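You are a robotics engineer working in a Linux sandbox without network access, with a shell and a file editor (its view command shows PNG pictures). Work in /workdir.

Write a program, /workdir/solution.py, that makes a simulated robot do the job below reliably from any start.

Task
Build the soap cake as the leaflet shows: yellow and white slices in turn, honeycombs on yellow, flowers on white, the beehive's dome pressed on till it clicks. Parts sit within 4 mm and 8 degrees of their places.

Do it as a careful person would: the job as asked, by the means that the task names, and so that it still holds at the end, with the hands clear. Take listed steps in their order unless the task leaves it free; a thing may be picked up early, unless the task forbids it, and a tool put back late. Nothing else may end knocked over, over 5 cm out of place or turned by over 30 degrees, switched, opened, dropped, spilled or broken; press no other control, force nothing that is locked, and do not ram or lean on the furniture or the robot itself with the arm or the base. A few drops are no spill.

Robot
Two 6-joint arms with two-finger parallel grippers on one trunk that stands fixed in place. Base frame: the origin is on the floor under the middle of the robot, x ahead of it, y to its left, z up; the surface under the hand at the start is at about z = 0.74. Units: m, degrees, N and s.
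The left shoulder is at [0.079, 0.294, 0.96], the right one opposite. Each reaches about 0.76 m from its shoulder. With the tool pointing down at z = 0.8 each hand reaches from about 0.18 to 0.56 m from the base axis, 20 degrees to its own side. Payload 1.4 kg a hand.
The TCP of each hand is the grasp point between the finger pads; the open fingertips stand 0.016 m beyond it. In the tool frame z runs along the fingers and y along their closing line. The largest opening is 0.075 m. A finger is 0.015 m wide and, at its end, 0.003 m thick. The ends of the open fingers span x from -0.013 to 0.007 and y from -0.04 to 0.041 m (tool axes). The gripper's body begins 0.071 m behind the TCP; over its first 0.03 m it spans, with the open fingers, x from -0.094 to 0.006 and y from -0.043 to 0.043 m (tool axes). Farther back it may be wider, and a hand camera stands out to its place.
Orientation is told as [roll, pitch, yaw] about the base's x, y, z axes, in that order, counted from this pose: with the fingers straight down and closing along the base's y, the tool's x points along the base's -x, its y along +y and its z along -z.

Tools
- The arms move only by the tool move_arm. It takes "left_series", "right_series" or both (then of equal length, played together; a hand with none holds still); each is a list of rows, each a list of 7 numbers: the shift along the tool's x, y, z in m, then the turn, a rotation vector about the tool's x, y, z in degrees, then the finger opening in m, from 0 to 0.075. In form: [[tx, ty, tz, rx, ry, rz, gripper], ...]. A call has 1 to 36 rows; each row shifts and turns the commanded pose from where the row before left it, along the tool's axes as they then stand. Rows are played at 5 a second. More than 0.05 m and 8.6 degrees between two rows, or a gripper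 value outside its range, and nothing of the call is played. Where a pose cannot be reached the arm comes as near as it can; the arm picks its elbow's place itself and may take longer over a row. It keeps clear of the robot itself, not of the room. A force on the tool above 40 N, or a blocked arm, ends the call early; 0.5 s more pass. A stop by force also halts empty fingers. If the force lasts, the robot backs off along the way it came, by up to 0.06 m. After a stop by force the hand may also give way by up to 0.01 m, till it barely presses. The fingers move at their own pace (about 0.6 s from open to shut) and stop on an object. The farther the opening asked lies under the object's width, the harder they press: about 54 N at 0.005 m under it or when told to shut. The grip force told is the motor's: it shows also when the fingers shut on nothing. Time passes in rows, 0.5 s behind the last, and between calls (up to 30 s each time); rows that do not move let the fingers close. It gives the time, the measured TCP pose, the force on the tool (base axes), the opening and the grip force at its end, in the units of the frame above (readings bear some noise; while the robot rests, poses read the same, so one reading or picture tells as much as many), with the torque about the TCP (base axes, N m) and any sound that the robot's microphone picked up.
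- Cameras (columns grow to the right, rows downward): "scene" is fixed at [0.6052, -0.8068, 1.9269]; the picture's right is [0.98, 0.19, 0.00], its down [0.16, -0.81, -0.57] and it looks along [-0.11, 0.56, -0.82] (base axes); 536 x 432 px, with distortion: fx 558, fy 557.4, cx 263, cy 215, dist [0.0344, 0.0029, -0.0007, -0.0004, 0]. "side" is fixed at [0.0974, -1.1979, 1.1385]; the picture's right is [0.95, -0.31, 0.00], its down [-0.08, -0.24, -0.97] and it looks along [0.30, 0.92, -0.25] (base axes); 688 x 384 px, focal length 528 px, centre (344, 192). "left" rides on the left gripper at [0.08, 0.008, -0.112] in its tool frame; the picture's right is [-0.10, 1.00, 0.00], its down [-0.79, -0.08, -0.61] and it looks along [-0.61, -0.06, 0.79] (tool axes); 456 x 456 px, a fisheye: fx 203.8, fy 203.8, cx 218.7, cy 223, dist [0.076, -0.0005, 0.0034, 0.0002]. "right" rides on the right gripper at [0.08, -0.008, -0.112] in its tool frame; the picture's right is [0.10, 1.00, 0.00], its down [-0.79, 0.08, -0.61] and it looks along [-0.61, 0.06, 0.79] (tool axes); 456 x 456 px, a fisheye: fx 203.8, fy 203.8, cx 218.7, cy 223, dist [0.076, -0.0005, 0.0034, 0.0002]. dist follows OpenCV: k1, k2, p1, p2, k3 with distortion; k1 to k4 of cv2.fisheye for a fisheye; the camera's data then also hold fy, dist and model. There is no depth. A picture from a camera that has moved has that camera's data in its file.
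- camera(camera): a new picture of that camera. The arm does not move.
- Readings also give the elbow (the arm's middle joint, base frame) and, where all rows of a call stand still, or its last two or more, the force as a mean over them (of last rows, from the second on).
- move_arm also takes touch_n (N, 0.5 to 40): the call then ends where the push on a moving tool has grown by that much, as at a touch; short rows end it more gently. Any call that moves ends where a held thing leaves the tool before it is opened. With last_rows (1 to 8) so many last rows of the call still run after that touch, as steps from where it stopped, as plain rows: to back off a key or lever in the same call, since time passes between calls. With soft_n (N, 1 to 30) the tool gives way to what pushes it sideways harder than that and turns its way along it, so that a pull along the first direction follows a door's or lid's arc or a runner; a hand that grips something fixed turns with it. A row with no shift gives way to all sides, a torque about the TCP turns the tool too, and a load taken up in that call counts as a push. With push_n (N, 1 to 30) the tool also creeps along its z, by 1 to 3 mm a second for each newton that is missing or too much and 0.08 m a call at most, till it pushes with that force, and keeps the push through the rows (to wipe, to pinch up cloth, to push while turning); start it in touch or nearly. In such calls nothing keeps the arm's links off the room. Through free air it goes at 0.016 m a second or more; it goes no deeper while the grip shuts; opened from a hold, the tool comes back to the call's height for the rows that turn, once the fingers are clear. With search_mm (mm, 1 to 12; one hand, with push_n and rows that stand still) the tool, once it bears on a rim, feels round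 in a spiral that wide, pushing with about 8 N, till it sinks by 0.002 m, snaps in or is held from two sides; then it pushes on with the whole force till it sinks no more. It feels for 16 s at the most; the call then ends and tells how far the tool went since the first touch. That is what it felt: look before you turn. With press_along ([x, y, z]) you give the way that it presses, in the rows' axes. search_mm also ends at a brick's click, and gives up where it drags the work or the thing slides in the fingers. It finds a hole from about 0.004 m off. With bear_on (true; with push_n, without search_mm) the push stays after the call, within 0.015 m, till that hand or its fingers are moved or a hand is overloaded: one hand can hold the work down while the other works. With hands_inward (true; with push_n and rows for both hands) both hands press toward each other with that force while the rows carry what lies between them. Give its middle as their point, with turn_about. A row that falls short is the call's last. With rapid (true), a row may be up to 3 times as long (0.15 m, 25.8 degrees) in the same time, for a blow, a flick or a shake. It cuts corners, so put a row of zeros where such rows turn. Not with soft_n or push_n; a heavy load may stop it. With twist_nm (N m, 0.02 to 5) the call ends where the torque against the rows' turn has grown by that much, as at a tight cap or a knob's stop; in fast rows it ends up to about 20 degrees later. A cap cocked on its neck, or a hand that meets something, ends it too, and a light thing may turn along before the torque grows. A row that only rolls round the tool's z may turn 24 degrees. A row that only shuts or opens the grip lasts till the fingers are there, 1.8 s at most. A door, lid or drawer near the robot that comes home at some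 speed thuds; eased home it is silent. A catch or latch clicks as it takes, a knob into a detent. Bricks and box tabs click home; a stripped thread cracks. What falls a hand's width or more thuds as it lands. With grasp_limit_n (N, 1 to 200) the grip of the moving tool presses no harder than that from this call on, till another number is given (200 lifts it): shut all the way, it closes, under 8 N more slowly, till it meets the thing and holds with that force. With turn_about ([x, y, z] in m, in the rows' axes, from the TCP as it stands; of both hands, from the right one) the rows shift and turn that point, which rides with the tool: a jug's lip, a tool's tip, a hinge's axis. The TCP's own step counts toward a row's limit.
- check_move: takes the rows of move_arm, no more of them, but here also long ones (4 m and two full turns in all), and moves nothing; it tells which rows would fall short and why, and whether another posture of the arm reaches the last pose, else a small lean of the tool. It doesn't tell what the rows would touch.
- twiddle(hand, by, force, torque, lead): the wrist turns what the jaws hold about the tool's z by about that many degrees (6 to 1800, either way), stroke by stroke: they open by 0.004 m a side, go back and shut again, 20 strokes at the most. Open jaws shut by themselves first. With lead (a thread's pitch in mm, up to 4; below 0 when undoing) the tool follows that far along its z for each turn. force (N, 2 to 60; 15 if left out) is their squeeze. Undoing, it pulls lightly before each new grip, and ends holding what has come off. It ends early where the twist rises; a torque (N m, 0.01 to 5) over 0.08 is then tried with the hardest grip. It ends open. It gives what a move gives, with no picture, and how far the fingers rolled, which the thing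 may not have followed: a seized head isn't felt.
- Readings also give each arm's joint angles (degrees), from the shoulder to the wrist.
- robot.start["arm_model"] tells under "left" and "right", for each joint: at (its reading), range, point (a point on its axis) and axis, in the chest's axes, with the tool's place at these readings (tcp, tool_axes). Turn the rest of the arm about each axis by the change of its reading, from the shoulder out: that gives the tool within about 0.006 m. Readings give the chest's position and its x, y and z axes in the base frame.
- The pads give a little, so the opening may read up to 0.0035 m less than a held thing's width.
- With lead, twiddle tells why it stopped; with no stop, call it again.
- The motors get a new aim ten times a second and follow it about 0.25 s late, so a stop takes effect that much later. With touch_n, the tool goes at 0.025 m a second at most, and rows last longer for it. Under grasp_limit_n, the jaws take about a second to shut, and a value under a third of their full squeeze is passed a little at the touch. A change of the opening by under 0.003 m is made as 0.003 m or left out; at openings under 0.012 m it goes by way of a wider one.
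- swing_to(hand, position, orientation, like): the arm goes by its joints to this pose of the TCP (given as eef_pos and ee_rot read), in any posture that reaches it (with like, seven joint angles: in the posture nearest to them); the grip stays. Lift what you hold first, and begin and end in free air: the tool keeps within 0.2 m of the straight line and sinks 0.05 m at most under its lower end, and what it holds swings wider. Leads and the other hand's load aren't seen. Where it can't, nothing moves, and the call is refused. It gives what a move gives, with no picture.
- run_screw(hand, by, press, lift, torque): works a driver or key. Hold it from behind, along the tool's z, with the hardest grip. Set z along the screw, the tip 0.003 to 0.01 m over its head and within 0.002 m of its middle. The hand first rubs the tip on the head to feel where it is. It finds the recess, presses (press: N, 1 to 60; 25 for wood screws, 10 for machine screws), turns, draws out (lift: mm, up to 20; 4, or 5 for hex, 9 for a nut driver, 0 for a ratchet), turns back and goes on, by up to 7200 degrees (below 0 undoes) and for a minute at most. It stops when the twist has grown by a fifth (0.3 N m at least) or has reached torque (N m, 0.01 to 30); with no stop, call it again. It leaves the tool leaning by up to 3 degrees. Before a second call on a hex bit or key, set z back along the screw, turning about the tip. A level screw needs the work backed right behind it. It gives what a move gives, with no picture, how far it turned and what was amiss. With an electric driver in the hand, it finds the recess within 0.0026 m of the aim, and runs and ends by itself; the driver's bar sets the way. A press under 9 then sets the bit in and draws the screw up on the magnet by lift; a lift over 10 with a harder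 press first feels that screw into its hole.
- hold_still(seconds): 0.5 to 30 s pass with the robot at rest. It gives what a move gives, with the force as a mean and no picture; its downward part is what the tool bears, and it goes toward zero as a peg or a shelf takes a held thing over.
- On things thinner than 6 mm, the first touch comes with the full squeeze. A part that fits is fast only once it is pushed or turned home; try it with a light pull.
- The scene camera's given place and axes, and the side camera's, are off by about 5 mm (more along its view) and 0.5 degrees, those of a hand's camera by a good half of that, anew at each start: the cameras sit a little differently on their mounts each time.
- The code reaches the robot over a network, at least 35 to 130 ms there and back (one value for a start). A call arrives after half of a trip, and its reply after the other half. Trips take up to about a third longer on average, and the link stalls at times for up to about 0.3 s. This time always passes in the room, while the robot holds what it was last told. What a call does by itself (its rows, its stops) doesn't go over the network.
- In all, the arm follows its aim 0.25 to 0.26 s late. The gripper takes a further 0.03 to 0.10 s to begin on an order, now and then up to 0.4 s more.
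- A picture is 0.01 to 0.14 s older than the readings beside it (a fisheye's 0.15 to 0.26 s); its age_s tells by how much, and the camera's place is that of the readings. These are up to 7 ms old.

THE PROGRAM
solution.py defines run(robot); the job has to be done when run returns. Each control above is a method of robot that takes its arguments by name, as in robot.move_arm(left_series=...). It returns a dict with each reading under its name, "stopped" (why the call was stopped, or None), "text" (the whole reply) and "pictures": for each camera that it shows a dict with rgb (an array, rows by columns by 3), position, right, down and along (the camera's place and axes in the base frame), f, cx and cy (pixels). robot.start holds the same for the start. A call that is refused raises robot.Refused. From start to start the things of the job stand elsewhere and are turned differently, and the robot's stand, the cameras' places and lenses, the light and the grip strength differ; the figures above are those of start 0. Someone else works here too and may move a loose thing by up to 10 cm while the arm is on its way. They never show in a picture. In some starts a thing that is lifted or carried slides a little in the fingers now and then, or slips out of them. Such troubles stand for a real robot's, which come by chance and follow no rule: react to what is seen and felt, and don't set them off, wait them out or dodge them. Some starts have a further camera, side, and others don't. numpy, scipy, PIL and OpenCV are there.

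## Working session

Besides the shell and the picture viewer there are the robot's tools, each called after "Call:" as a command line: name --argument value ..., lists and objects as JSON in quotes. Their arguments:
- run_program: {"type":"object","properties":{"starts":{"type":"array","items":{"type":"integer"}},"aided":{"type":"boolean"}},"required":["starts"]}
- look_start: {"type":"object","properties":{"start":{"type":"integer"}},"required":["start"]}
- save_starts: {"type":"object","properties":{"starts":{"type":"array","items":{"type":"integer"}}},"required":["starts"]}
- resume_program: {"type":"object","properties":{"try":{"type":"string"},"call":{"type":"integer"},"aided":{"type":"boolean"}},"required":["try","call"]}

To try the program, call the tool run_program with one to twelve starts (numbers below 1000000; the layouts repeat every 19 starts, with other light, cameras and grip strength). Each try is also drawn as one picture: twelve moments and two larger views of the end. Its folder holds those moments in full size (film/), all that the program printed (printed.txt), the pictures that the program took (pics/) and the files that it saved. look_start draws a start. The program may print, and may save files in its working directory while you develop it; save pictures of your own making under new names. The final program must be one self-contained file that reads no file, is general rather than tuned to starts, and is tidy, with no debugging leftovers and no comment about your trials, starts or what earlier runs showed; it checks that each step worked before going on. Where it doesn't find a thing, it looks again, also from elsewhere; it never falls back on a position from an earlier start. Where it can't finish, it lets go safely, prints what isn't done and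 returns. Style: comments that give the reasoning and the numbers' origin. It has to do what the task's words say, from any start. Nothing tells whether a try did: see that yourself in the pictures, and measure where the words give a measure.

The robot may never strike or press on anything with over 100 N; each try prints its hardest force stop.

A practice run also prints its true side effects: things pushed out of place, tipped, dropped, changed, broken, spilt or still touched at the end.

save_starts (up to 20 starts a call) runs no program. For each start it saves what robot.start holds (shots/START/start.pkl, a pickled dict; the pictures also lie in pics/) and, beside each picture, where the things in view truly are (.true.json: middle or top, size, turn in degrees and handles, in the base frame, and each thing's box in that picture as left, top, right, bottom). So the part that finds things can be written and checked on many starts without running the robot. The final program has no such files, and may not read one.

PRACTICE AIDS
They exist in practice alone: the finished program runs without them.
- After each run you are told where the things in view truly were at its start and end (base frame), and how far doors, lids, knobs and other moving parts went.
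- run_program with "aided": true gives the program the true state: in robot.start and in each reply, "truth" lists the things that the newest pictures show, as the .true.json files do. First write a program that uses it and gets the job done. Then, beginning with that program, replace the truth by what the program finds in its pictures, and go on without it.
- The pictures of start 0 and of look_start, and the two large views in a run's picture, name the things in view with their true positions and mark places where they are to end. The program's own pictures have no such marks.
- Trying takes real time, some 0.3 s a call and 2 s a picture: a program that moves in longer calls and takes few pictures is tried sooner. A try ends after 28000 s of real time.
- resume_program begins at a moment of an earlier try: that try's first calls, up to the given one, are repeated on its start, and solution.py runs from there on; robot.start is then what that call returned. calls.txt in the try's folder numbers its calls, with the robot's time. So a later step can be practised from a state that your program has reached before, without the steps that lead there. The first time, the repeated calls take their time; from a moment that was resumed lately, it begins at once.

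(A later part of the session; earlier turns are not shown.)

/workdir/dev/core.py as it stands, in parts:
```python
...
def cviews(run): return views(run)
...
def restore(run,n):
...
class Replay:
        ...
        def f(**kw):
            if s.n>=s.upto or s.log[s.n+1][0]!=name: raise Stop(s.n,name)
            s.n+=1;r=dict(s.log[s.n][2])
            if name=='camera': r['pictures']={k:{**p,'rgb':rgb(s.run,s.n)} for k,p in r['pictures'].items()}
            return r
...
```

View /workdir/v/a.png

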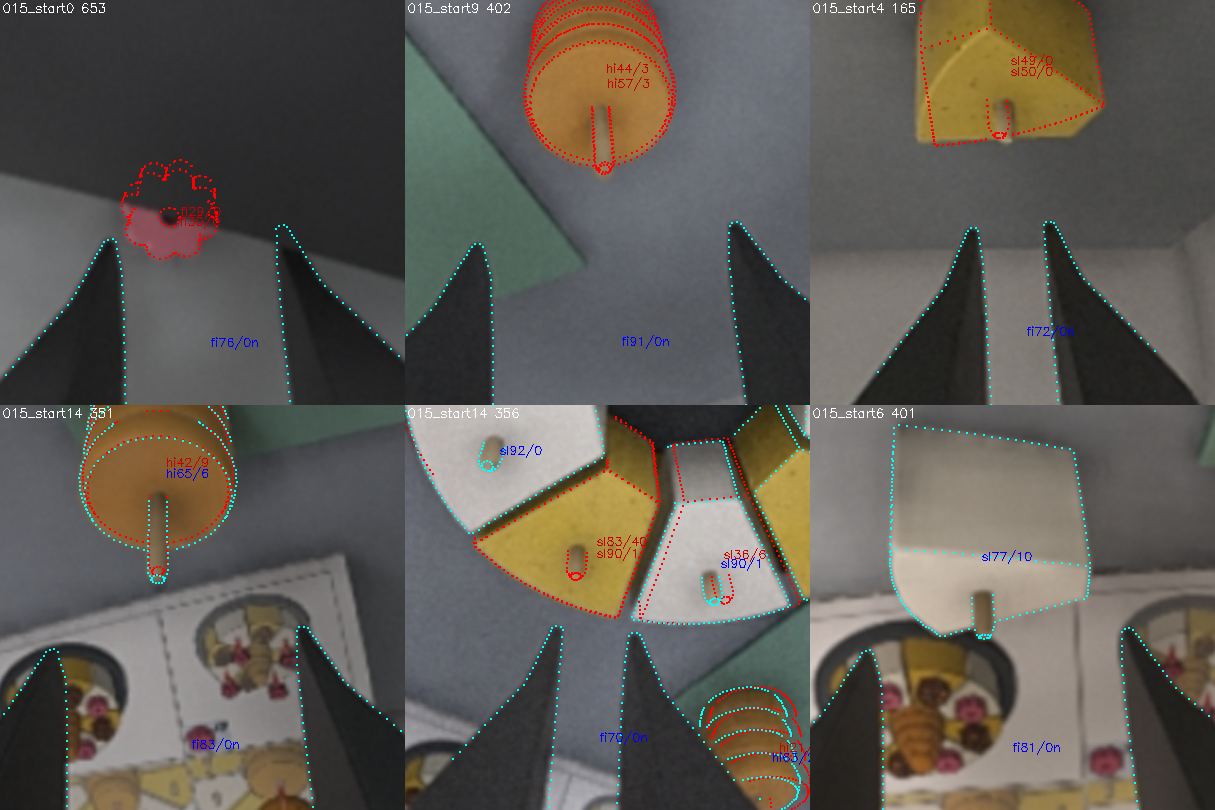

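```bash
cd /workdir/dev; sed -n '/^396 FETCH/,/^404/p' ../runs/015_start6/trace.txt | cut -c1-120; sed -n '/^480 FETCH/,/^483/p' ../runs/015_start7/trace.txt | cut -c1-120; grep -A38 "FETCH dome" ../runs/015_start7/trace.txt | awk '$1>600 && $1<745' | grep -v "fingers" | cut -c1-100 | tail -32;  python - <<'E'
from core import *
V=cviews('015_start9');n=max(V);b=restore('015_start9',n)
print([t[1][:3,3].round(4) for t in V[n]['things'] if t[0] in('honeycomb','plate')])
O=[];R=['015_start%d'%k for k in (0,4,6,7,9,14)]
for r in R:
    for n,v in cviews(r).items():
        F=[f for f in v['fits'] if f[5] and f[1]>.6 and f[6][0]!='fing']
        if F and n>40: O.append(F[0][3])
print(len(O),np.percentile(O,[50,75,90,95,99]))
E
```

```text
396 FETCH white slice [639 13 741] lean 1 left w 55 floor 31 head 27 tilt 40 slack 9
398    ground z 1.8 lean 0.8 -> z 0.0 swell 0.2%
399     z 84.9 miss [7.4 -0.1 4.8] lead [4.2 -0.1 3.3] F [5 -2 -1]
400     z 73.9 miss [5.6 -1.4 -0.2] lead [8.1 -1.1 3.2] F [2 -2 1]
401 SETBACK the white slice lies otherwise than planned
402    fingers 67.0 -> 67.5, 0 N
438 FOUND 4 4444 4444 4 4 4 4 4231 4441
438 FETCH white slice [638 13 741] lean 0 left w 55 floor 31 head 28 tilt 40 slack 7
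441    ground z 2.0 lean 1.7 -> z 0.0 swell 0.2%
441 SETBACK the white slice lies otherwise than planned
442    fingers 67.0 -> 67.0, 0 N
443 FOUND 4 4444 4444 4 4 4 4 4231 4441
443 FETCH white slice [643 15 740] lean 0 right w 6 floor 43 head -15 tilt 48 slack 19
446    ground z 0.5 lean 0.5 -> z 0.0 swell 0.2%
447     z 84.0 miss [3.3 2.0 6.4] lead [2.3 1.4 4.2] F [2 2 -0]
448     z 73.0 miss [-1.3 -0.8 -7.6] lead [1.4 0.8 0.0] F [-7 -3 0]
450     z 62.0 miss [-1.1 -0.9 -4.3] lead [0.6 0.1 -3.0] F [-1 0 1]
451     z 58.0 miss [-0.6 -0.5 -0.5] lead [0.2 -0.2 -3.4] F [0 1 1]
452    fingers 0.0 -> 4.6, 54 N
454    held True moved [-0.3 -0.6 -0.2 0.8 -0.1 -1.3]
454  DELIVER spot [240 0 740] head 46 tilt 47 slack 38
456    held True moved [0.5 -0.1 0.1 0.0 -0.1 -0.2]
457     z 74.6 miss [-0.5 4.6 1.0] lead [-0.4 4.1 0.9] F [-0 0 1]
458     z 66.6 miss [1.1 0.5 1.7] lead [0.2 4.4 2.0] F [-2 -1 1]
459    held True moved [0.2 0.0 0.0 0.0 -0.0 -0.1]
460     z 60.6 miss [0.0 -0.8 -0.3] lead [0.2 4.0 1.8] F [0 -0 1]
461     z 57.6 miss [-0.4 -4.1 -2.3] lead [0.1 2.8 1.1] F [-1 -2 4]
462     z 57.6 miss [0.2 -4.6 -1.9] lead [0.1 2.8 0.2] F [-0 -2 6]
462    sunk True [0.2 -4.6 -1.9]
463    held True moved [0.3 -0.1 0.1 -0.1 -0.2 -0.0]
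464    fingers 18.0 -> 17.8, 0 N
466  PLACED [-0.7 4.5 2.3] yaw 0.4 lean 0.7 trust 4
466 FETCH white slice [239 5 742] lean 1 left w 55 floor 31 head -30 tilt 23 slack 47
469    ground z 1.2 lean 0.6 -> z 0.1 swell 0.2%
470     z 85.8 miss [1.0 -3.1 -3.9] lead [0.7 -2.1 -2.7] F [1 0 1]
471     z 74.8 miss [0.8 -0.6 0.5] lead [1.3 -2.5 -2.3] F [1 1 1]
473     z 51.8 miss [0.3 -0.6 -0.7] lead [1.5 -3.0 -2.8] F [1 0 1]
474     z 47.8 miss [0.2 -0.4 1.3] lead [1.6 -3.2 -1.9] F [-1 1 2]
475    fingers 0.0 -> 54.0, 54 N
477    held True moved [-0.3 0.7 -1.3 -0.2 0.1 -0.9]
477  DELIVER seat 1 [512 1 754] head -12 tilt 25 slack 42
479    held True moved [-0.9 -0.7 -0.2 -0.1 0.0 0.2]
480     z 118.1 miss [1.6 1.0 -2.9] lead [1.4 0.9 -2.6] F [-3 2 -1]
481     z 110.1 miss [3.7 -2.2 0.3] lead [3.7 -0.4 -2.5] F [-2 1 -0]
482    held True moved [-0.2 -0.2 -0.2 -0.1 0.1 -0.0]
483     z 104.0 miss [0.1 -2.0 1.3] lead [3.7 -1.4 -1.8] F [-6 4 -1]
484     z 119.0 miss [-3.1 0.4 2.1] lead [3.7 -1.4 -1.8] F [-1 1 -2]
485     z 110.0 miss [-0.2 -1.5 -0.2] lead [3.6 -2.3 -1.9] F [1 0 0]
486    held True moved [-0.2 -0.1 -0.0 -0.0 0.1 -0.0]
487     z 103.9 miss [-0.8 -1.1 -0.7] lead [3.2 -2.9 -2.3] F [-2 1 0]
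488     z 95.9 miss [0.2 -0.7 -0.2] lead [3.3 -3.1 -2.3] F [-1 2 0]
489     z 82.9 miss [0.6 0.0 -0.5] lead [3.4 -3.1 -2.5] F [-0 0 0]
490     z 74.9 miss [-0.1 0.4 -0.4] lead [3.4 -2.9 -2.7] F [-0 -0 1]
491    held True moved [0.0 0.0 0.2 -0.0 0.1 -0.0]
492     z 68.8 miss [-0.2 -0.3 -0.8] lead [3.3 -3.1 -3.1] F [-0 -0 1]
493     z 60.8 miss [-1.1 0.1 -1.3] lead [3.0 -3.0 -3.5] F [-3 2 4]
493    sunk True [-1.1 0.1 -1.3]
494    held True moved [-0.0 0.3 0.2 -0.0 0.1 -0.0]
495    fingers 63.0 -> 62.9, 0 N
497  PLACED [0.2 -1.0 1.4] yaw -1.4 lean 0.2 trust 4
497 FETCH hive base [629 120 746] lean 0 left w 54 floor 44 head 11 tilt 32 slack 28
499    ground z 5.9 lean 0.3 -> z 6.0 swell 0.4%
500     z 134.0 miss [4.9 1.7 0.8] lead [3.4 1.2 0.5] F [-1 1 -1]
501     z 123.0 miss [1.4 0.8 -3.6] lead [4.4 1.8 -2.0] F [-4 2 -0]
503     z 70.4 miss [-1.3 0.4 -2.1] lead [3.5 2.1 -3.5] F [0 -0 0]
504     z 66.4 miss [-0.0 -0.1 1.7] lead [3.5 2.0 -2.3] F [-3 0 1]
505    fingers 0.0 -> 52.9, 53 N
507    held True moved [-0.7 0.5 -0.6 1.9 0.1 -2.1]
507  DELIVER seat 8 [469 -42 754] head 39 tilt 33 slack 49
509    held True moved [-0.1 0.2 -0.3 0.1 -0.1 0.1]
510     z 130.8 miss [7.0 -4.7 2.0] lead [5.4 -4.2 1.8] F [2 -3 -2]
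511     z 122.8 miss [1.9 0.3 -2.2] lead [6.5 -4.0 0.5] F [-4 4 -2]
512    held True moved [-0.1 0.0 -0.1 0.0 0.1 0.0]
513     z 116.8 miss [-0.1 1.7 -3.1] lead [6.5 -3.2 -1.1] F [0 0 1]
514     z 108.8 miss [0.5 1.6 -1.6] lead [6.6 -2.7 -1.5] F [0 -1 -1]
515     z 101.1 miss [-0.1 2.0 -0.2] lead [6.6 -2.1 -1.6] F [0 0 0]
516     z 93.1 miss [-0.1 1.6 -0.1] lead [6.6 -1.1 -1.7] F [-0 1 -0]
517    held True moved [-0.1 -0.0 -0.1 -0.0 -0.0 -0.0]
518     z 87.1 miss [0.3 1.7 -1.0] lead [6.7 -0.3 -2.2] F [0 1 -0]
519     z 102.1 miss [-2.2 0.7 8.7] lead [6.7 -0.3 -2.2] F [-0 0 -4]
520     z 93.1 miss [0.9 -2.4 4.1] lead [7.2 -1.7 0.3] F [2 -2 -1]
521    held True moved [-0.0 0.0 -0.0 0.0 -0.0 0.0]
522     z 87.1 miss [-0.2 -1.2 -2.5] lead [7.2 -2.3 -1.0] F [-3 3 -1]
523     z 79.1 miss [-1.5 0.1 -2.4] lead [6.7 -2.3 -1.7] F [-1 -1 2]
524     z 79.1 miss [-0.5 0.0 1.7] lead [6.7 -2.3 -2.7] F [-1 1 0]
525     z 73.8 miss [-0.4 0.1 0.4] lead [6.6 -2.3 -2.6] F [-2 2 4]
525    sunk True [-0.4 0.1 0.4]
526    held True moved [-0.1 -0.0 -0.1 0.0 0.0 -0.0]
527    fingers 62.0 -> 61.8, 0 N
529  PLACED [-0.1 -0.0 -0.1] yaw 0.0 lean 0.5 trust 4
529 FETCH big ring [634 -211 738] lean 2 right w 48 floor 3 head 3 tilt 25 slack 17
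532    ground z -1.2 lean 1.7 -> z -0.2 swell -0.1%
533     z 45.4 miss [0.8 1.2 -3.8] lead [0.5 0.9 -2.7] F [-2 -1 2]
534     z 34.4 miss [0.0 0.9 -1.6] lead [0.5 1.5 -3.8] F [0 -0 2]
536     z 23.4 miss [-0.4 -0.8 0.0] lead [0.3 0.9 -3.8] F [0 0 2]
537     z 19.4 miss [-0.1 -0.6 0.5] lead [0.2 0.5 -3.4] F [1 -0 2]
538    fingers 0.0 -> 45.6, 54 N
540    held True moved [-0.4 1.3 0.0 0.1 -0.0 -2.7]
540  DELIVER spot [280 0 740] head 21 tilt 25 slack 51
542    held True moved [0.0 -0.1 -0.0 -0.1 0.0 0.1]
543     z 34.2 miss [-0.3 1.3 -1.5] lead [-0.2 1.2 -1.3] F [-0 -1 2]
544     z 26.2 miss [0.5 1.8 0.7] lead [0.1 2.2 -0.9] F [-1 -1 2]
545    held True moved [0.1 0.1 0.1 0.1 0.0 -0.1]
546     z 20.2 miss [1.9 1.0 0.0] lead [1.0 2.7 -0.9] F [-2 -3 1]
547     z 17.2 miss [1.1 0.1 0.6] lead [1.3 2.7 -0.7] F [-1 -2 1]
547    sunk True [1.1 0.1 0.6]
548    held True moved [-0.0 0.0 0.0 0.0 -0.0 -0.0]
549    fingers 56.0 -> 56.4, 0 N
551  PLACED [-0.8 0.1 0.7] yaw -0.0 lean 0.2 trust 4
551 FETCH big ring [279 0 741] lean 0 right w 48 floor 3 head -9 tilt 8 slack 58
553    ground z 0.7 lean 0.1 -> z 0.1 swell -0.0%
554     z 45.3 miss [0.7 -1.0 -2.4] lead [0.5 -0.7 -1.7] F [1 -0 1]
555     z 34.3 miss [1.0 -0.4 -0.6] lead [1.2 -1.0 -2.1] F [-0 -0 2]
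557     z 23.3 miss [0.5 -0.8 0.8] lead [1.6 -1.6 -1.6] F [-2 -1 2]
558     z 19.3 miss [-0.3 -1.3 0.4] lead [1.4 -2.5 -1.4] F [0 0 1]
559    fingers 0.0 -> 45.6, 54 N
561    held True moved [0.6 1.1 -1.1 0.2 -0.2 -1.2]
561  DELIVER seat 9 [469 -42 814] head -3 tilt 10 slack 27
563    held True moved [-0.3 -0.0 -0.6 -0.0 0.0 0.0]
564     z 145.6 miss [0.3 1.3 -1.6] lead [0.2 1.1 -1.5] F [0 -0 0]
565     z 137.6 miss [-0.0 1.0 -0.0] lead [0.2 1.8 -1.5] F [1 0 0]
566    held True moved [-0.3 -0.2 -0.1 -0.1 0.1 0.1]
567     z 131.7 miss [0.1 -1.2 -1.7] lead [0.3 1.2 -2.3] F [-4 -2 -0]
568     z 146.7 miss [-2.1 -2.7 1.2] lead [0.3 1.2 -2.3] F [-6 -4 -1]
569     z 137.7 miss [1.1 -0.5 3.0] lead [1.0 0.9 -0.5] F [2 1 -0]
570    held True moved [0.0 0.0 -0.1 -0.0 -0.0 0.1]
571     z 131.7 miss [1.4 -0.7 2.0] lead [1.7 0.5 0.5] F [4 3 -0]
572     z 146.7 miss [-2.9 -3.0 -3.3] lead [1.7 0.5 0.5] F [-6 -2 -2]
573     z 137.7 miss [0.5 0.1 1.7] lead [2.0 0.6 1.5] F [5 4 -0]
574    held True moved [-0.0 -0.1 -0.1 -0.1 -0.0 0.1]
575     z 131.8 miss [0.7 -0.6 0.8] lead [2.3 0.2 1.9] F [-2 0 -2]
576     z 123.8 miss [-0.7 -0.6 -2.1] lead [2.1 0.1 1.3] F [3 1 0]
577     z 123.8 miss [-0.2 0.0 1.4] lead [2.1 0.1 0.5] F [4 2 1]
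578     z 113.2 miss [0.6 0.8 3.1] lead [2.3 0.3 1.4] F [6 5 -0]
579     z 102.7 miss [-0.6 0.1 -3.0] lead [2.1 0.4 0.5] F [1 2 2]
580     z 102.7 miss [0.4 0.8 1.8] lead [2.1 0.4 -0.6] F [4 2 -0]
581     z 92.2 miss [-0.5 0.1 -3.0] lead [1.9 0.4 -1.6] F [-0 0 2]
582     z 92.2 miss [-0.7 -0.1 -1.0] lead [1.9 0.4 -2.8] F [0 0 1]
582    sunk True [-0.7 -0.1 -1.0]
583    held True moved [-0.0 0.1 0.0 0.0 0.0 -0.1]
584    fingers 56.0 -> 55.6, 0 N
586  PLACED [0.4 -0.2 1.2] yaw -0.0 lean 1.5 trust 4
586 FETCH small ring [369 -288 743] lean 10 right w 38 floor 3 head -3 tilt 2 slack 57
588    ground z 3.0 lean 10.0 -> z 3.0 swell 0.0%
589     z 47.7 miss [-0.9 -1.3 -2.1] lead [-0.6 -0.9 -1.5] F [0 1 2]
590     z 36.7 miss [0.4 -0.2 -0.2] lead [-0.3 -1.0 -1.7] F [-0 0 1]
592     z 26.0 miss [1.0 -0.1 -0.9] lead [0.4 -1.1 -2.3] F [0 0 1]
593     z 22.0 miss [0.7 -0.1 0.3] lead [0.9 -1.1 -2.1] F [-0 -0 1]
594    fingers 0.0 -> 36.5, 54 N
596    held True moved [0.3 0.4 -0.4 -0.3 -0.2 -1.3]
596  DELIVER seat 10 [469 -42 828] head 102 tilt -8 slack 22
598    held True moved [0.2 0.2 -0.1 -0.1 0.0 -0.2]
599     z 144.8 miss [2.6 -1.0 -2.4] lead [2.4 -0.9 -2.1] F [-1 -1 1]
600     z 136.8 miss [1.4 -1.8 0.0] lead [3.2 -2.0 -2.1] F [-5 -4 0]
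601    held True moved [0.2 -0.3 -0.0 -0.2 -0.1 -0.0]
602     z 130.8 miss [0.1 0.3 1.0] lead [3.3 -1.9 -1.6] F [0 1 1]
603     z 122.8 miss [-0.7 0.3 -0.7] lead [3.1 -1.8 -1.8] F [-0 0 1]
604     z 114.0 miss [-0.8 0.3 0.2] lead [2.8 -1.7 -1.7] F [-0 0 1]
605     z 105.2 miss [-0.9 1.1 -0.6] lead [2.6 -1.4 -1.9] F [-2 -1 3]
605    sunk True [-0.9 1.1 -0.6]
606    held True moved [2.3 2.5 -0.4 2.3 -0.2 -2.4]
607    fingers 46.0 -> 46.4, 0 N
609  PLACED [2.3 -1.0 4.2] yaw -0.0 lean 5.4 trust 4
609 FETCH small ring [472 -43 832] lean 6 right w 38 floor 3 head 74 tilt 16 slack 32
611    ground z 89.6 lean 5.6 -> z 89.6 swell 0.4%
612     z 134.9 miss [0.6 0.2 -4.4] lead [0.4 0.1 -3.1] F [1 -1 2]
613     z 123.9 miss [0.5 0.2 -0.6] lead [0.7 0.3 -3.5] F [0 0 1]
615     z 112.8 miss [0.1 0.7 0.4] lead [0.8 0.7 -3.3] F [1 0 1]
616     z 108.8 miss [-0.1 0.3 0.5] lead [0.7 1.0 -2.9] F [0 -0 1]
617    fingers 0.0 -> 36.2, 54 N
619    held True moved [-0.0 0.6 -0.3 -1.6 -0.0 -2.4]
619  DELIVER spot [240 0 740] head 31 tilt 17 slack 56
621    held True moved [0.0 -0.1 -0.5 -0.1 -0.1 -0.0]
622     z 33.8 miss [2.2 -1.9 -1.9] lead [2.0 -1.7 -1.7] F [-0 -1 1]
623     z 25.8 miss [0.0 1.4 0.2] lead [2.0 -0.9 -1.6] F [-0 -1 1]
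624    held True moved [0.0 0.1 -0.1 0.1 0.0 -0.2]
625     z 19.7 miss [-1.1 -0.2 0.7] lead [1.4 -1.0 -1.2] F [-0 -0 1]
626     z 16.7 miss [-0.5 0.7 -0.8] lead [1.2 -0.8 -1.4] F [-0 -1 1]
626    sunk True [-0.5 0.7 -0.8]
627    held True moved [-0.0 0.1 -0.1 -0.0 0.0 -0.1]
628    fingers 46.0 -> 46.2, 0 N
630  PLACED [0.7 -1.4 0.2] yaw -0.0 lean 1.3 trust 4
630 FETCH small ring [241 -1 740] lean 1 right w 38 floor 3 head 17 tilt 16 slack 56
632    ground z 0.8 lean 1.4 -> z 0.1 swell 0.4%
633     z 45.4 miss [0.1 -0.6 -2.1] lead [0.1 -0.4 -1.5] F [0 -0 1]
634     z 34.4 miss [0.9 -0.5 -0.2] lead [0.7 -0.7 -1.6] F [-1 -2 2]
636     z 23.6 miss [0.7 -0.3 -0.6] lead [1.2 -0.9 -2.0] F [0 -1 3]
637     z 19.6 miss [0.7 0.0 0.0] lead [1.7 -0.9 -2.0] F [-0 -1 2]
638    fingers 0.0 -> 36.7, 54 N
640    held True moved [0.4 1.4 -0.3 -1.1 -0.0 -0.6]
640  DELIVER seat 10 [470 -42 828] head 43 tilt 18 slack 34
642    held True moved [-0.1 0.1 -0.2 0.0 -0.0 0.0]
643     z 145.8 miss [-0.1 1.4 -4.4] lead [-0.1 1.3 -4.0] F [-2 -0 1]
644     z 137.8 miss [0.0 -0.3 0.8] lead [-0.0 1.1 -3.5] F [-1 -1 0]
645    held True moved [-0.0 0.1 0.1 0.1 -0.0 -0.1]
646     z 131.8 miss [1.1 -0.6 0.2] lead [0.5 0.8 -3.4] F [1 1 1]
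647     z 146.8 miss [-2.4 -2.9 1.4] lead [0.5 0.8 -3.4] F [-5 -3 -1]
648     z 137.8 miss [0.2 -1.1 0.5] lead [0.7 0.1 -3.1] F [-1 1 0]
649    held True moved [-0.0 0.1 0.1 0.0 0.0 -0.0]
650     z 131.8 miss [1.4 -0.6 1.0] lead [1.4 -0.2 -2.6] F [0 1 2]
651     z 146.8 miss [-2.0 -0.1 2.6] lead [1.4 -0.2 -2.6] F [-2 -1 -1]
652     z 137.8 miss [-0.2 1.0 -1.0] lead [1.3 0.4 -3.2] F [0 0 1]
653    held True moved [-0.0 0.1 0.0 0.1 0.0 -0.1]
654     z 131.8 miss [-0.5 0.9 -0.1] lead [1.0 0.9 -3.2] F [-1 -1 1]
655     z 123.8 miss [-0.6 0.9 0.3] lead [0.8 1.1 -3.2] F [-1 0 1]
656     z 115.0 miss [-1.0 0.6 -0.1] lead [0.5 1.3 -3.2] F [1 0 0]
657     z 106.2 miss [-0.2 -0.8 -2.0] lead [0.4 1.1 -3.8] F [-1 -0 1]
657    sunk True [-0.2 -0.8 -2.0]
658    held True moved [-0.0 0.0 0.1 0.0 -0.0 -0.0]
659    fingers 46.0 -> 46.7, 0 N
661  PLACED [0.2 -0.3 1.5] yaw -0.0 lean 2.6 trust 4
661 FETCH dome [429 -209 746] lean 10 right w 27 floor 4 head 91 tilt 6 slack 29
663    ground z 5.7 lean 10.1 -> z 5.7 swell 0.8%
664     z 57.1 miss [1.0 -3.0 -4.0] lead [0.7 -2.1 -2.8] F [-0 -0 2]
665     z 46.1 miss [0.7 -1.1 0.8] lead [1.2 -2.8 -2.2] F [-1 -1 1]
667     z 30.4 miss [0.1 -0.6 -0.4] lead [1.3 -3.3 -2.5] F [0 0 2]
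668     z 26.4 miss [-0.0 1.0 0.3] lead [1.3 -2.6 -2.2] F [-0 -0 1]
669    fingers 0.0 -> 25.1, 54 N
671    held True moved [0.7 -7.1 -0.5 -1.5 -0.2 -1.4]
671  DELIVER seat 11 [470 -42 842] head -18 tilt 9 slack 20
673    held True moved [0.5 0.7 0.1 0.0 -0.1 0.3]
674     z 146.7 miss [3.4 -0.1 3.1] lead [3.1 -0.1 2.8] F [6 4 1]
675     z 138.7 miss [0.3 -1.7 -4.9] lead [3.3 -1.1 -0.2] F [-2 -1 1]
676    held True moved [0.3 0.4 -0.2 0.1 -0.1 0.1]
677     z 132.8 miss [0.8 -0.0 2.9] lead [3.7 -1.1 1.3] F [6 4 0]
678     z 124.8 miss [-0.1 0.1 -1.8] lead [3.6 -1.1 0.7] F [1 0 0]
679     z 121.2 miss [0.1 0.9 -2.1] lead [3.6 -0.8 0.1] F [4 2 5]
680     z 121.2 miss [0.0 0.9 -2.0] lead [3.6 -0.8 -0.7] F [-0 1 5]
680    sunk True [0.0 0.9 -2.0]
681     press 8 False miss [0.2 1.1 -1.2] [-6 -2 5] w 25.1
682     press 11 False miss [0.1 1.2 -0.6] [-3 -2 9] w 25.1
683     press 14 False miss [0.4 0.8 0.7] [-4 -4 13] w 25.1
684      text ['heard: snap']
684     press 17 True miss [1.4 1.1 2.6] [-2 -0 17] w 25.1
685     z 121.2 miss [0.9 0.8 -0.1] lead [3.6 -0.8 -0.7] F [3 1 4]
686    held True moved [-0.3 0.1 -0.2 -0.1 0.1 -0.2]
687    fingers 35.0 -> 35.1, 0 N
689  PLACED [-0.6 -0.0 1.4] yaw -0.0 lean 1.4 trust 4
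689 FETCH honeycomb [480 -489 741] lean 0 right w 30 floor 3 head -80 tilt -0 slack 35
691    ground z 1.1 lean 0.2 -> z 0.1 swell 0.5%
692     z 44.3 miss [-0.4 -1.0 -3.6] lead [-0.3 -0.7 -2.5] F [1 -0 1]
693     z 33.3 miss [1.4 -0.5 -0.2] lead [0.7 -1.0 -2.7] F [-0 1 1]
695     z 22.7 miss [1.0 -1.3 -0.1] lead [1.4 -2.0 -2.7] F [-1 1 1]
696     z 18.7 miss [0.9 -1.3 0.2] lead [2.1 -2.9 -2.5] F [-4 2 1]
697    fingers 0.0 -> 28.6, 54 N
699    held True moved [-0.2 0.2 -0.1 -0.8 0.1 -0.6]
699  DELIVER seat 16 [408 -40 795] head 81 tilt 1 slack 33
702    held True moved [0.1 -0.0 -0.1 0.0 -0.0 -0.0]
703     z 103.6 miss [-0.9 -0.3 -4.4] lead [-0.8 -0.2 -3.9] F [0 -1 1]
704     z 95.6 miss [0.8 0.6 0.9] lead [-0.3 0.1 -3.4] F [1 0 2]
705    held True moved [-0.1 0.0 -0.0 0.0 0.0 -0.0]
706     z 89.6 miss [0.6 0.1 -1.1] lead [0.1 0.2 -4.0] F [-0 0 2]
707     z 81.6 miss [-0.1 -0.4 1.5] lead [0.0 0.1 -3.5] F [0 0 1]
708     z 72.6 miss [-0.1 0.9 -1.2] lead [0.0 0.3 -3.9] F [-2 1 7]
708    sunk True [-0.1 0.9 -1.2]
709    held True moved [-0.1 0.0 -0.0 0.0 -0.0 -0.0]
710    fingers 37.6 -> 37.5, 0 N
712  PLACED [0.6 0.0 1.9] yaw -0.6 lean 0.9 trust 4
712 FETCH honeycomb [551 -370 746] lean 1 right w 30 floor 3 head -79 tilt 9 slack 27
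715    ground z 6.4 lean 0.6 -> z 6.1 swell 0.6%
716     z 51.0 miss [1.2 -2.0 -4.5] lead [0.8 -1.4 -3.2] F [1 0 1]
717     z 40.0 miss [-0.1 -0.5 -1.6] lead [0.8 -1.7 -4.3] F [-1 0 1]
719     z 29.4 miss [1.0 0.9 -0.7] lead [1.4 -1.1 -4.8] F [0 1 1]
720     z 25.4 miss [2.6 0.6 1.7] lead [3.2 -0.6 -3.6] F [-6 2 1]
721    fingers 0.0 -> 28.6, 54 N
723    held True moved [-0.5 0.3 -0.1 0.2 0.2 -2.0]
723  DELIVER spot [280 0 740] head 6 tilt 8 slack 59
725    held True moved [0.1 0.0 0.2 0.1 -0.0 -0.2]
726     z 34.1 miss [-0.7 -0.5 -3.0] lead [-0.6 -0.5 -2.7] F [-0 0 1]
727     z 26.1 miss [-0.1 0.4 0.4] lead [-0.7 -0.2 -2.4] F [0 0 1]
728    held True moved [0.0 -0.1 0.1 0.1 -0.0 -0.1]
729     z 20.0 miss [0.5 0.3 0.2] lead [-0.4 -0.1 -2.4] F [-2 -1 1]
730     z 17.0 miss [0.3 0.1 0.0] lead [-0.3 -0.1 -2.4] F [-1 -2 0]
730    sunk True [0.3 0.1 0.0]
731    held True moved [0.0 -0.1 0.0 0.0 0.0 -0.1]
732    fingers 37.6 -> 37.5, 0 N
734  PLACED [-0.7 0.0 -0.4] yaw -0.5 lean 0.3 trust 4
734 FETCH honeycomb [279 0 740] lean 0 right w 30 floor 3 head 6 tilt 8 slack 58
736    ground z -0.5 lean 0.3 -> z -0.0 swell 0.7%
737     z 44.9 miss [-0.8 -1.5 -3.7] lead [-0.5 -1.1 -2.6] F [0 -1 2]
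738     z 33.9 miss [-0.1 0.7 0.6] lead [-0.6 -0.6 -2.2] F [-1 -2 1]
740     z 23.2 miss [-0.5 0.4 -0.5] lead [-0.9 -0.3 -2.5] F [-1 -1 2]
741     z 19.2 miss [-0.7 0.1 0.0] lead [-1.5 -0.2 -2.5] F [-0 -2 2]
742    fingers 0.0 -> 28.6, 54 N
744    held True moved [-0.3 0.4 -0.1 0.8 0.1 -1.1]
744  DELIVER seat 18 [468 -103 795] head 63 tilt 9 slack 33
746    held True moved [0.2 0.1 0.1 -0.0 -0.0 0.1]
747     z 104.2 miss [0.1 0.8 -4.7] lead [0.1 0.7 -4.2] F [-1 -0 1]
748     z 96.2 miss [-0.6 0.5 -0.2] lead [-0.3 1.0 -4.3] F [-1 -0 2]
749    held True moved [-0.0 0.1 -0.0 0.0 -0.0 0.0]
750     z 90.2 miss [-0.2 0.7 -0.3] lead [-0.4 1.3 -4.5] F [-1 0 1]
751     z 82.2 miss [-0.8 0.3 0.9] lead [-0.6 1.4 -4.2] F [-0 0 1]
752     z 73.2 miss [0.4 0.4 -1.2] lead [-0.5 1.6 -4.6] F [2 1 8]
752    sunk True [0.4 0.4 -1.2]
753    held True moved [0.0 0.1 -0.0 -0.0 0.0 0.0]
754    fingers 37.6 -> 37.5, 1 N
756  PLACED [-0.4 -0.8 1.4] yaw -0.4 lean 0.4 trust 4
756 FETCH honeycomb [575 -312 746] lean 1 right w 30 floor 3 head 26 tilt 16 slack 33
758    ground z 6.2 lean 0.8 -> z 6.1 swell 0.7%
759     z 51.4 miss [1.2 -0.8 -3.9] lead [0.8 -0.6 -2.7] F [-6 -0 0]
760     z 40.4 miss [0.5 -0.6 -1.8] lead [1.2 -1.0 -4.0] F [-2 0 2]
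762     z 29.7 miss [-0.2 -0.5 -0.4] lead [1.0 -1.3 -4.3] F [-0 0 1]
763     z 25.7 miss [-0.2 0.5 0.8] lead [0.9 -0.9 -3.8] F [-1 1 1]
764    fingers 0.0 -> 28.6, 54 N
766    held True moved [-0.0 0.3 0.3 -0.5 0.1 -1.5]
766  DELIVER seat 14 [471 21 795] head 51 tilt 17 slack 19
768    held True moved [-0.1 0.1 0.0 0.1 0.0 -0.1]
769     z 103.8 miss [1.5 0.9 0.7] lead [1.4 0.8 0.6] F [3 3 1]
770     z 95.8 miss [-0.2 -0.3 -3.9] lead [1.2 0.6 -1.8] F [-6 -4 -0]
771    held True moved [0.0 0.1 -0.0 0.0 0.0 -0.0]
772     z 89.7 miss [-0.4 1.0 2.6] lead [1.0 1.1 -0.5] F [3 3 1]
773     z 104.7 miss [-4.0 -1.9 -2.4] lead [1.0 1.1 -0.5] F [-6 -4 -1]
774     z 95.7 miss [-0.5 1.0 1.0] lead [0.7 1.7 0.1] F [4 3 0]
775    held True moved [-0.0 0.0 -0.0 0.0 0.0 -0.0]
776     z 89.7 miss [-0.4 1.7 2.0] lead [0.6 2.6 1.1] F [5 2 -0]
777     z 104.7 miss [-3.3 -1.1 -0.2] lead [0.6 2.6 1.1] F [-2 0 -2]
778     z 95.7 miss [0.1 0.5 0.3] lead [0.6 2.9 1.3] F [5 2 1]
779    held True moved [-0.0 -0.0 0.0 0.0 0.0 -0.0]
780     z 89.7 miss [-0.9 -1.0 -4.8] lead [0.2 2.4 -1.1] F [-1 -2 0]
781     z 104.7 miss [-1.9 -1.8 2.4] lead [0.2 2.4 -1.1] F [-2 -1 -1]
782     z 95.7 miss [1.0 0.6 2.5] lead [0.7 2.7 0.4] F [5 4 1]
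783    held True moved [-0.0 0.0 -0.0 -0.0 0.0 -0.0]
784     z 89.7 miss [-0.5 -0.4 -3.6] lead [0.5 2.5 -1.4] F [-5 -4 1]
785     z 81.7 miss [-0.2 -0.2 3.0] lead [0.4 2.4 -0.5] F [1 2 -1]
786     z 72.7 miss [1.1 1.0 0.3] lead [0.8 2.8 -0.4] F [3 2 3]
786    sunk True [1.1 1.0 0.3]
787    held False moved [0.0 0.0 0.0 -0.0 0.0 0.0]
788    fingers 37.6 -> 37.5, 0 N
790  PLACED [-0.2 0.1 0.9] yaw -0.6 lean 0.8 trust 4
790 FETCH honeycomb [732 -419 740] lean 0 right w 30 floor 3 head -7 tilt 52 slack 20
792    ground z 0.4 lean 0.1 -> z 0.1 swell 0.8%
793     z 43.2 miss [2.4 -0.8 -2.0] lead [1.7 -0.6 -1.4] F [-6 -0 1]
794     z 32.2 miss [0.9 -0.6 0.4] lead [2.4 -1.0 -1.1] F [0 0 1]
796     z 21.5 miss [0.7 -0.4 -1.1] lead [2.8 -1.2 -1.9] F [-6 1 2]
797     z 17.5 miss [0.8 -0.4 0.8] lead [3.4 -1.5 -1.4] F [-8 2 2]
798    fingers 0.0 -> 28.6, 54 N
800    held True moved [0.4 1.1 0.0 1.5 -0.1 -2.1]
800  DELIVER spot [280 0 740] head 37 tilt 53 slack 34
802    held True moved [-0.4 -0.0 -0.3 -0.2 0.0 0.3]
803     z 34.2 miss [0.2 -0.4 -3.0] lead [0.1 -0.4 -2.7] F [1 -0 2]
804     z 26.2 miss [0.6 0.1 1.4] lead [0.5 -0.3 -1.9] F [-1 -0 1]
805    held True moved [-0.0 0.1 0.0 -0.1 0.0 0.2]
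806     z 20.2 miss [1.9 1.1 1.7] lead [1.4 0.3 -1.0] F [-0 -0 3]
807     z 17.2 miss [0.5 -0.3 1.2] lead [1.6 0.2 -0.7] F [0 -1 2]
807    sunk True [0.5 -0.3 1.2]
808    held True moved [0.0 0.0 -0.1 -0.0 0.0 0.1]
809    fingers 37.6 -> 37.5, 0 N
811  PLACED [0.9 0.8 -0.8] yaw 29.4 lean 0.6 trust 4
811 FETCH honeycomb [281 1 739] lean 1 right w 30 floor 3 head 36 tilt 24 slack 56
813    ground z -0.8 lean 0.5 -> z -0.1 swell 0.8%
814     z 45.2 miss [1.8 -0.6 -2.6] lead [1.3 -0.4 -1.8] F [0 -0 2]
815     z 34.2 miss [1.5 -0.2 -0.5] lead [2.3 -0.6 -2.2] F [-1 -1 2]
817     z 23.5 miss [-0.1 -0.2 0.2] lead [2.2 -0.7 -2.0] F [-0 -1 1]
818     z 19.5 miss [-0.2 0.2 0.3] lead [2.1 -0.6 -1.8] F [1 0 2]
819    fingers 0.0 -> 28.6, 54 N
821    held True moved [0.6 0.3 -0.3 -0.2 -0.1 -0.3]
821  DELIVER seat 12 [530 -43 795] head -31 tilt 25 slack 33
823    held True moved [0.0 0.0 -0.0 -0.0 -0.0 0.1]
824     z 105.8 miss [2.9 0.2 -1.0] lead [2.6 0.2 -0.9] F [2 2 1]
825     z 97.8 miss [0.2 -0.8 -3.4] lead [2.8 -0.3 -3.0] F [-1 -1 1]
826    held True moved [-0.0 0.0 -0.1 0.0 -0.0 -0.0]
827     z 91.8 miss [0.9 0.4 0.5] lead [3.2 -0.1 -2.7] F [-5 -4 0]
828     z 106.8 miss [-3.5 -2.0 2.1] lead [3.2 -0.1 -2.7] F [-4 -2 -1]
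829     z 97.8 miss [-1.0 -0.6 -2.0] lead [2.6 -0.5 -3.9] F [-2 -1 1]
830    held True moved [-0.0 0.0 0.1 0.0 0.0 -0.0]
831     z 91.8 miss [-0.8 0.0 0.8] lead [2.2 -0.4 -3.5] F [1 2 2]
832     z 83.8 miss [-0.3 0.4 -0.6] lead [2.1 -0.3 -3.7] F [-1 -1 1]
833     z 74.8 miss [0.7 0.9 -0.5] lead [2.3 -0.1 -3.8] F [2 1 7]
833    sunk True [0.7 0.9 -0.5]
834    held False moved [0.0 -0.0 0.0 -0.0 0.0 0.0]
835    fingers 37.6 -> 37.5, 0 N
837  PLACED [-0.8 -0.8 0.5] yaw 0.2 lean 0.6 trust 4
837 FETCH flower [278 -435 741] lean 1 right w 30 floor 3 head 64 tilt 7 slack 40
839    ground z 0.7 lean 0.9 -> z 0.2 swell 0.3%
840     z 44.6 miss [1.9 0.6 -3.0] lead [1.4 0.4 -2.1] F [-1 0 1]
841     z 33.6 miss [2.1 0.1 -0.0] lead [2.8 0.4 -2.1] F [-1 0 1]
843     z 23.4 miss [0.0 0.7 -0.5] lead [2.8 0.9 -2.5] F [0 -0 1]
844     z 19.4 miss [-0.0 -0.6 -0.4] lead [2.8 0.5 -2.8] F [-0 0 2]
845    fingers 0.0 -> 28.9, 54 N
847    held True moved [0.5 -1.3 0.0 0.2 0.1 0.6]
847  DELIVER seat 17 [425 -83 795] head -54 tilt 7 slack 37
849    held True moved [0.3 -0.2 -0.1 -0.1 -0.0 0.0]
850     z 105.7 miss [2.1 -1.8 -2.4] lead [1.8 -1.7 -2.2] F [0 1 1]
851     z 97.7 miss [-1.5 1.1 -0.3] lead [1.0 -1.0 -2.3] F [-1 1 1]
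852    held True moved [0.1 -0.1 0.2 -0.1 0.0 0.1]
853     z 91.8 miss [-1.4 1.8 -0.5] lead [0.3 -0.1 -2.6] F [-0 0 2]
854     z 106.8 miss [-0.0 0.5 6.5] lead [0.3 -0.1 -2.6] F [0 -0 -2]
855     z 97.8 miss [1.6 0.1 0.8] lead [1.2 -0.0 -2.1] F [-1 -0 0]
856    held True moved [0.0 -0.2 -0.0 -0.1 -0.0 0.0]
857     z 91.8 miss [-0.5 -0.0 -1.5] lead [1.0 -0.0 -2.8] F [0 -1 1]
858     z 83.8 miss [-0.6 -0.0 0.1] lead [0.8 -0.0 -2.8] F [-1 -1 2]
859     z 74.8 miss [-0.2 0.3 -1.1] lead [0.7 0.0 -3.2] F [0 -1 5]
859    sunk True [-0.2 0.3 -1.1]
860    held True moved [0.1 -0.2 0.1 -0.1 0.0 0.1]
861    fingers 38.5 -> 38.9, 0 N
863  PLACED [-0.3 0.2 0.8] yaw 0.2 lean 0.6 trust 4
863 FETCH flower [487 -274 745] lean 1 right w 30 floor 3 head -85 tilt 15 slack 35
865    ground z 5.9 lean 1.2 -> z 6.0 swell 0.3%
866     z 50.9 miss [0.7 0.3 -1.5] lead [0.5 0.2 -1.0] F [-4 -1 0]
867     z 39.9 miss [1.3 -1.6 -1.1] lead [1.4 -0.9 -1.8] F [1 -1 2]
869     z 29.6 miss [1.0 -1.2 -1.5] lead [2.1 -1.7 -2.8] F [1 0 2]
870     z 25.6 miss [0.7 -1.1 0.2] lead [2.6 -2.5 -2.7] F [-3 -0 1]
871    fingers 0.0 -> 29.2, 54 N
873    held True moved [0.7 -1.0 1.1 -1.4 0.1 -0.4]
873  DELIVER seat 15 [429 5 795] head -63 tilt 15 slack 33
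875    held True moved [0.1 -0.3 0.4 -0.0 0.1 0.1]
876     z 104.9 miss [0.2 -0.3 -3.4] lead [0.1 -0.3 -3.1] F [0 0 1]
877     z 96.9 miss [-0.3 -0.3 -0.7] lead [-0.0 -0.5 -3.5] F [-1 0 2]
878    held True moved [-0.1 -0.0 0.1 -0.0 0.1 0.1]
879     z 91.0 miss [0.6 0.2 -0.1] lead [0.3 -0.4 -3.6] F [-1 0 1]
880     z 83.0 miss [0.3 0.3 0.0] lead [0.4 -0.3 -3.5] F [-0 -1 2]
881     z 74.0 miss [-0.2 0.5 -0.7] lead [0.3 -0.1 -3.8] F [-1 -1 4]
881    sunk True [-0.2 0.5 -0.7]
882    held True moved [-0.0 -0.0 0.0 -0.0 0.1 0.2]
883    fingers 38.5 -> 39.2, 0 N
885  PLACED [-1.2 0.1 0.2] yaw -0.0 lean 0.6 trust 4
885 FETCH flower [485 -337 747] lean 0 right w 30 floor 3 head 68 tilt 16 slack 49
887    ground z 6.8 lean 0.4 -> z 6.5 swell 0.3%
888     z 51.4 miss [2.1 1.9 -3.2] lead [1.5 1.3 -2.3] F [0 -0 1]
889     z 40.4 miss [0.4 0.5 0.4] lead [1.7 1.7 -2.0] F [-3 -0 0]
891     z 30.1 miss [-0.6 -0.4 -0.4] lead [1.3 1.4 -2.3] F [0 -1 1]
892     z 26.1 miss [-0.6 -0.5 0.4] lead [0.9 1.0 -2.0] F [-0 0 2]
893    fingers 0.0 -> 28.9, 54 N
895    held True moved [0.3 -1.2 0.5 0.5 0.0 -0.7]
895  DELIVER seat 19 [513 -85 795] head -49 tilt 15 slack 30
897    held True moved [0.0 -0.0 0.2 -0.0 -0.0 0.1]
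898     z 105.2 miss [1.3 -3.8 -2.7] lead [1.2 -3.4 -2.4] F [-5 -2 -1]
899     z 97.2 miss [0.4 0.6 -1.1] lead [1.4 -3.0 -3.1] F [-1 -0 2]
900    held True moved [-0.1 -0.1 -0.0 -0.1 0.0 0.1]
901     z 91.3 miss [-0.1 1.1 -0.2] lead [1.4 -2.5 -3.2] F [0 0 1]
902     z 106.3 miss [-1.5 0.3 4.3] lead [1.4 -2.5 -3.2] F [-3 -2 -1]
903     z 97.3 miss [-0.1 1.0 -0.6] lead [1.3 -1.9 -3.5] F [1 1 2]
904    held True moved [-0.1 -0.1 -0.1 -0.1 0.1 0.1]
905     z 91.4 miss [-0.6 0.7 -1.2] lead [1.0 -1.5 -4.1] F [0 -0 1]
906     z 83.4 miss [0.2 0.6 0.9] lead [1.1 -1.4 -3.9] F [0 1 1]
907     z 74.4 miss [0.5 0.8 -1.1] lead [1.2 -1.1 -4.2] F [3 2 6]
907    sunk True [0.5 0.8 -1.1]
908    held True moved [0.1 -0.0 0.0 -0.1 0.1 0.1]
909    fingers 38.5 -> 38.9, 0 N
911  PLACED [0.5 -0.7 0.9] yaw 0.5 lean 0.8 trust 4
911 FETCH flower [648 -143 740] lean 1 right w 30 floor 3 head -3 tilt 33 slack 21
913    ground z 0.3 lean 1.1 -> z 0.1 swell 0.3%
914     z 44.8 miss [1.4 1.1 -2.7] lead [1.0 0.7 -1.9] F [-7 -1 1]
915     z 33.8 miss [0.9 -0.5 -1.0] lead [1.6 0.4 -2.6] F [-7 -2 1]
917     z 23.5 miss [0.3 -1.4 -0.6] lead [1.9 -0.6 -3.1] F [-0 0 2]
918     z 19.5 miss [0.4 -1.3 -1.4] lead [2.1 -1.5 -4.0] F [-0 0 2]
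919    fingers 0.0 -> 28.9, 54 N
921    held True moved [0.8 -0.5 1.5 -0.1 0.2 -0.2]
921  DELIVER seat 13 [515 2 795] head -11 tilt 31 slack 48
923    held True moved [0.2 -0.3 -0.0 -0.1 0.0 0.2]
924     z 105.4 miss [2.6 -1.9 -2.8] lead [2.4 -1.7 -2.6] F [0 -1 1]
925     z 97.4 miss [-0.7 -0.1 -0.5] lead [1.9 -1.8 -2.9] F [-1 1 1]
926    held True moved [-0.1 -0.2 0.1 -0.0 0.0 0.1]
927     z 91.4 miss [-0.2 1.5 1.2] lead [1.9 -1.0 -2.3] F [-2 -1 0]
928     z 106.4 miss [-1.4 0.4 8.6] lead [1.9 -1.0 -2.3] F [0 0 -3]
929     z 97.4 miss [-0.3 1.2 1.5] lead [1.7 -0.3 -1.4] F [1 2 1]
930    held True moved [0.1 0.0 -0.1 -0.0 -0.0 0.1]
931     z 91.5 miss [-0.6 1.1 -2.0] lead [1.4 0.3 -2.4] F [0 0 0]
932     z 106.5 miss [-0.5 -0.5 8.7] lead [1.4 0.3 -2.4] F [0 1 -3]
933     z 97.5 miss [1.1 -0.4 1.6] lead [2.0 0.1 -1.4] F [1 0 0]
934    held True moved [-0.0 0.1 0.0 -0.0 -0.0 0.0]
935     z 91.5 miss [0.5 -0.7 -1.4] lead [2.3 -0.3 -2.1] F [0 -1 1]
936     z 83.5 miss [-0.0 -0.5 -0.3] lead [2.3 -0.4 -2.2] F [-0 -1 2]
937     z 74.5 miss [-0.7 -0.8 -1.5] lead [2.1 -0.6 -2.6] F [-0 0 4]
937    sunk True [-0.7 -0.8 -1.5]
938    held False moved [-0.0 -0.0 -0.0 0.0 -0.0 -0.0]
939    fingers 38.5 -> 38.9, 0 N
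941  PLACED [1.2 0.0 1.2] yaw 0.6 lean 1.2 trust 4
947 END yellow slice [-0.5 -2.6 0.7] yaw -1.9 lean 0.6
947 END white slice [-0.0 -1.9 0.4] yaw -1.3 lean 0.1
947 END yellow slice [1.0 -1.4 0.4] yaw -1.6 lean 0.3
947 END white slice [0.2 -2.6 0.5] yaw -1.8 lean 0.0
947 END yellow slice [0.2 -1.9 0.5] yaw -1.7 lean 0.8
947 END white slice [0.7 -1.8 0.3] yaw -1.0 lean 0.2
947 END yellow slice [0.6 -2.1 0.3] yaw -0.4 lean 0.4
947 END white slice [1.1 -1.8 0.3] yaw -1.3 lean 0.1
947 END hive base [0.1 -0.5 -0.8] yaw 0.0 lean 0.2
947 END big ring [-0.1 -0.7 -0.1] yaw -0.0 lean 2.6
947 END small ring [-0.5 0.1 0.4] yaw 0.0 lean 2.3
947 END dome [0.1 -0.1 0.3] yaw 0.0 lean 0.4
947 END honeycomb [-0.1 -0.4 0.1] yaw 0.3 lean 0.3
947 END flower [1.0 0.0 0.8] yaw 0.7 lean 0.1
947 END honeycomb [0.0 0.2 0.6] yaw -0.4 lean 0.5
947 END flower [-0.2 0.3 0.8] yaw -0.2 lean 0.8
947 END honeycomb [0.7 -0.4 0.7] yaw -0.7 lean 0.6
947 END flower [-0.0 -0.0 1.1] yaw -0.2 lean 0.2
947 END honeycomb [-0.7 -0.6 0.7] yaw -0.5 lean 0.2
947 END flower [0.7 -0.5 0.8] yaw 0.2 lean 0.5
480 FETCH dome [402 -260 748] lean 11 right w 27 floor 4 head 62 tilt 5 slack 61
482    ground z 10.2 lean 8.4 -> z 10.2 swell 1.4%
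482 SETBACK the dome lies otherwise than planned
483    fingers 50.0 -> 49.6, 0 N
601     z 143.1 miss [0.2 0.3 1.1] lead [3.0 -0.7 -1.2] F [3 2 1]
602    regain from 0.32 False
602    held False moved [-0.0 -0.0 -0.0 -0.0 -0.0 -0.0]
603     z 137.1 miss [0.0 0.5 1.9] lead [3.0 -0.5 -0.3] F [3 1 2]
604     z 129.1 miss [0.5 0.8 -3.2] lead [3.1 -0.2 -1.2] F [3 2 9]
740 FETCH dome [238 -5 747] lean 3 right w 27 floor 4 head 33 tilt 13 slack 57
743 SETBACK the dome is not seen where it was
[array([0.5 , 0.02, 0.74]), array([ 0.5 , -0.04,  0.8 ]), array([0.5 , 0.08, 0.8 ]), array([ 0.77, -0.3 ,  0.74]), array([0.44, 0.02, 0.8 ])]
1453 [ 1.27  2.75  5.29  7.95 14.46]
```

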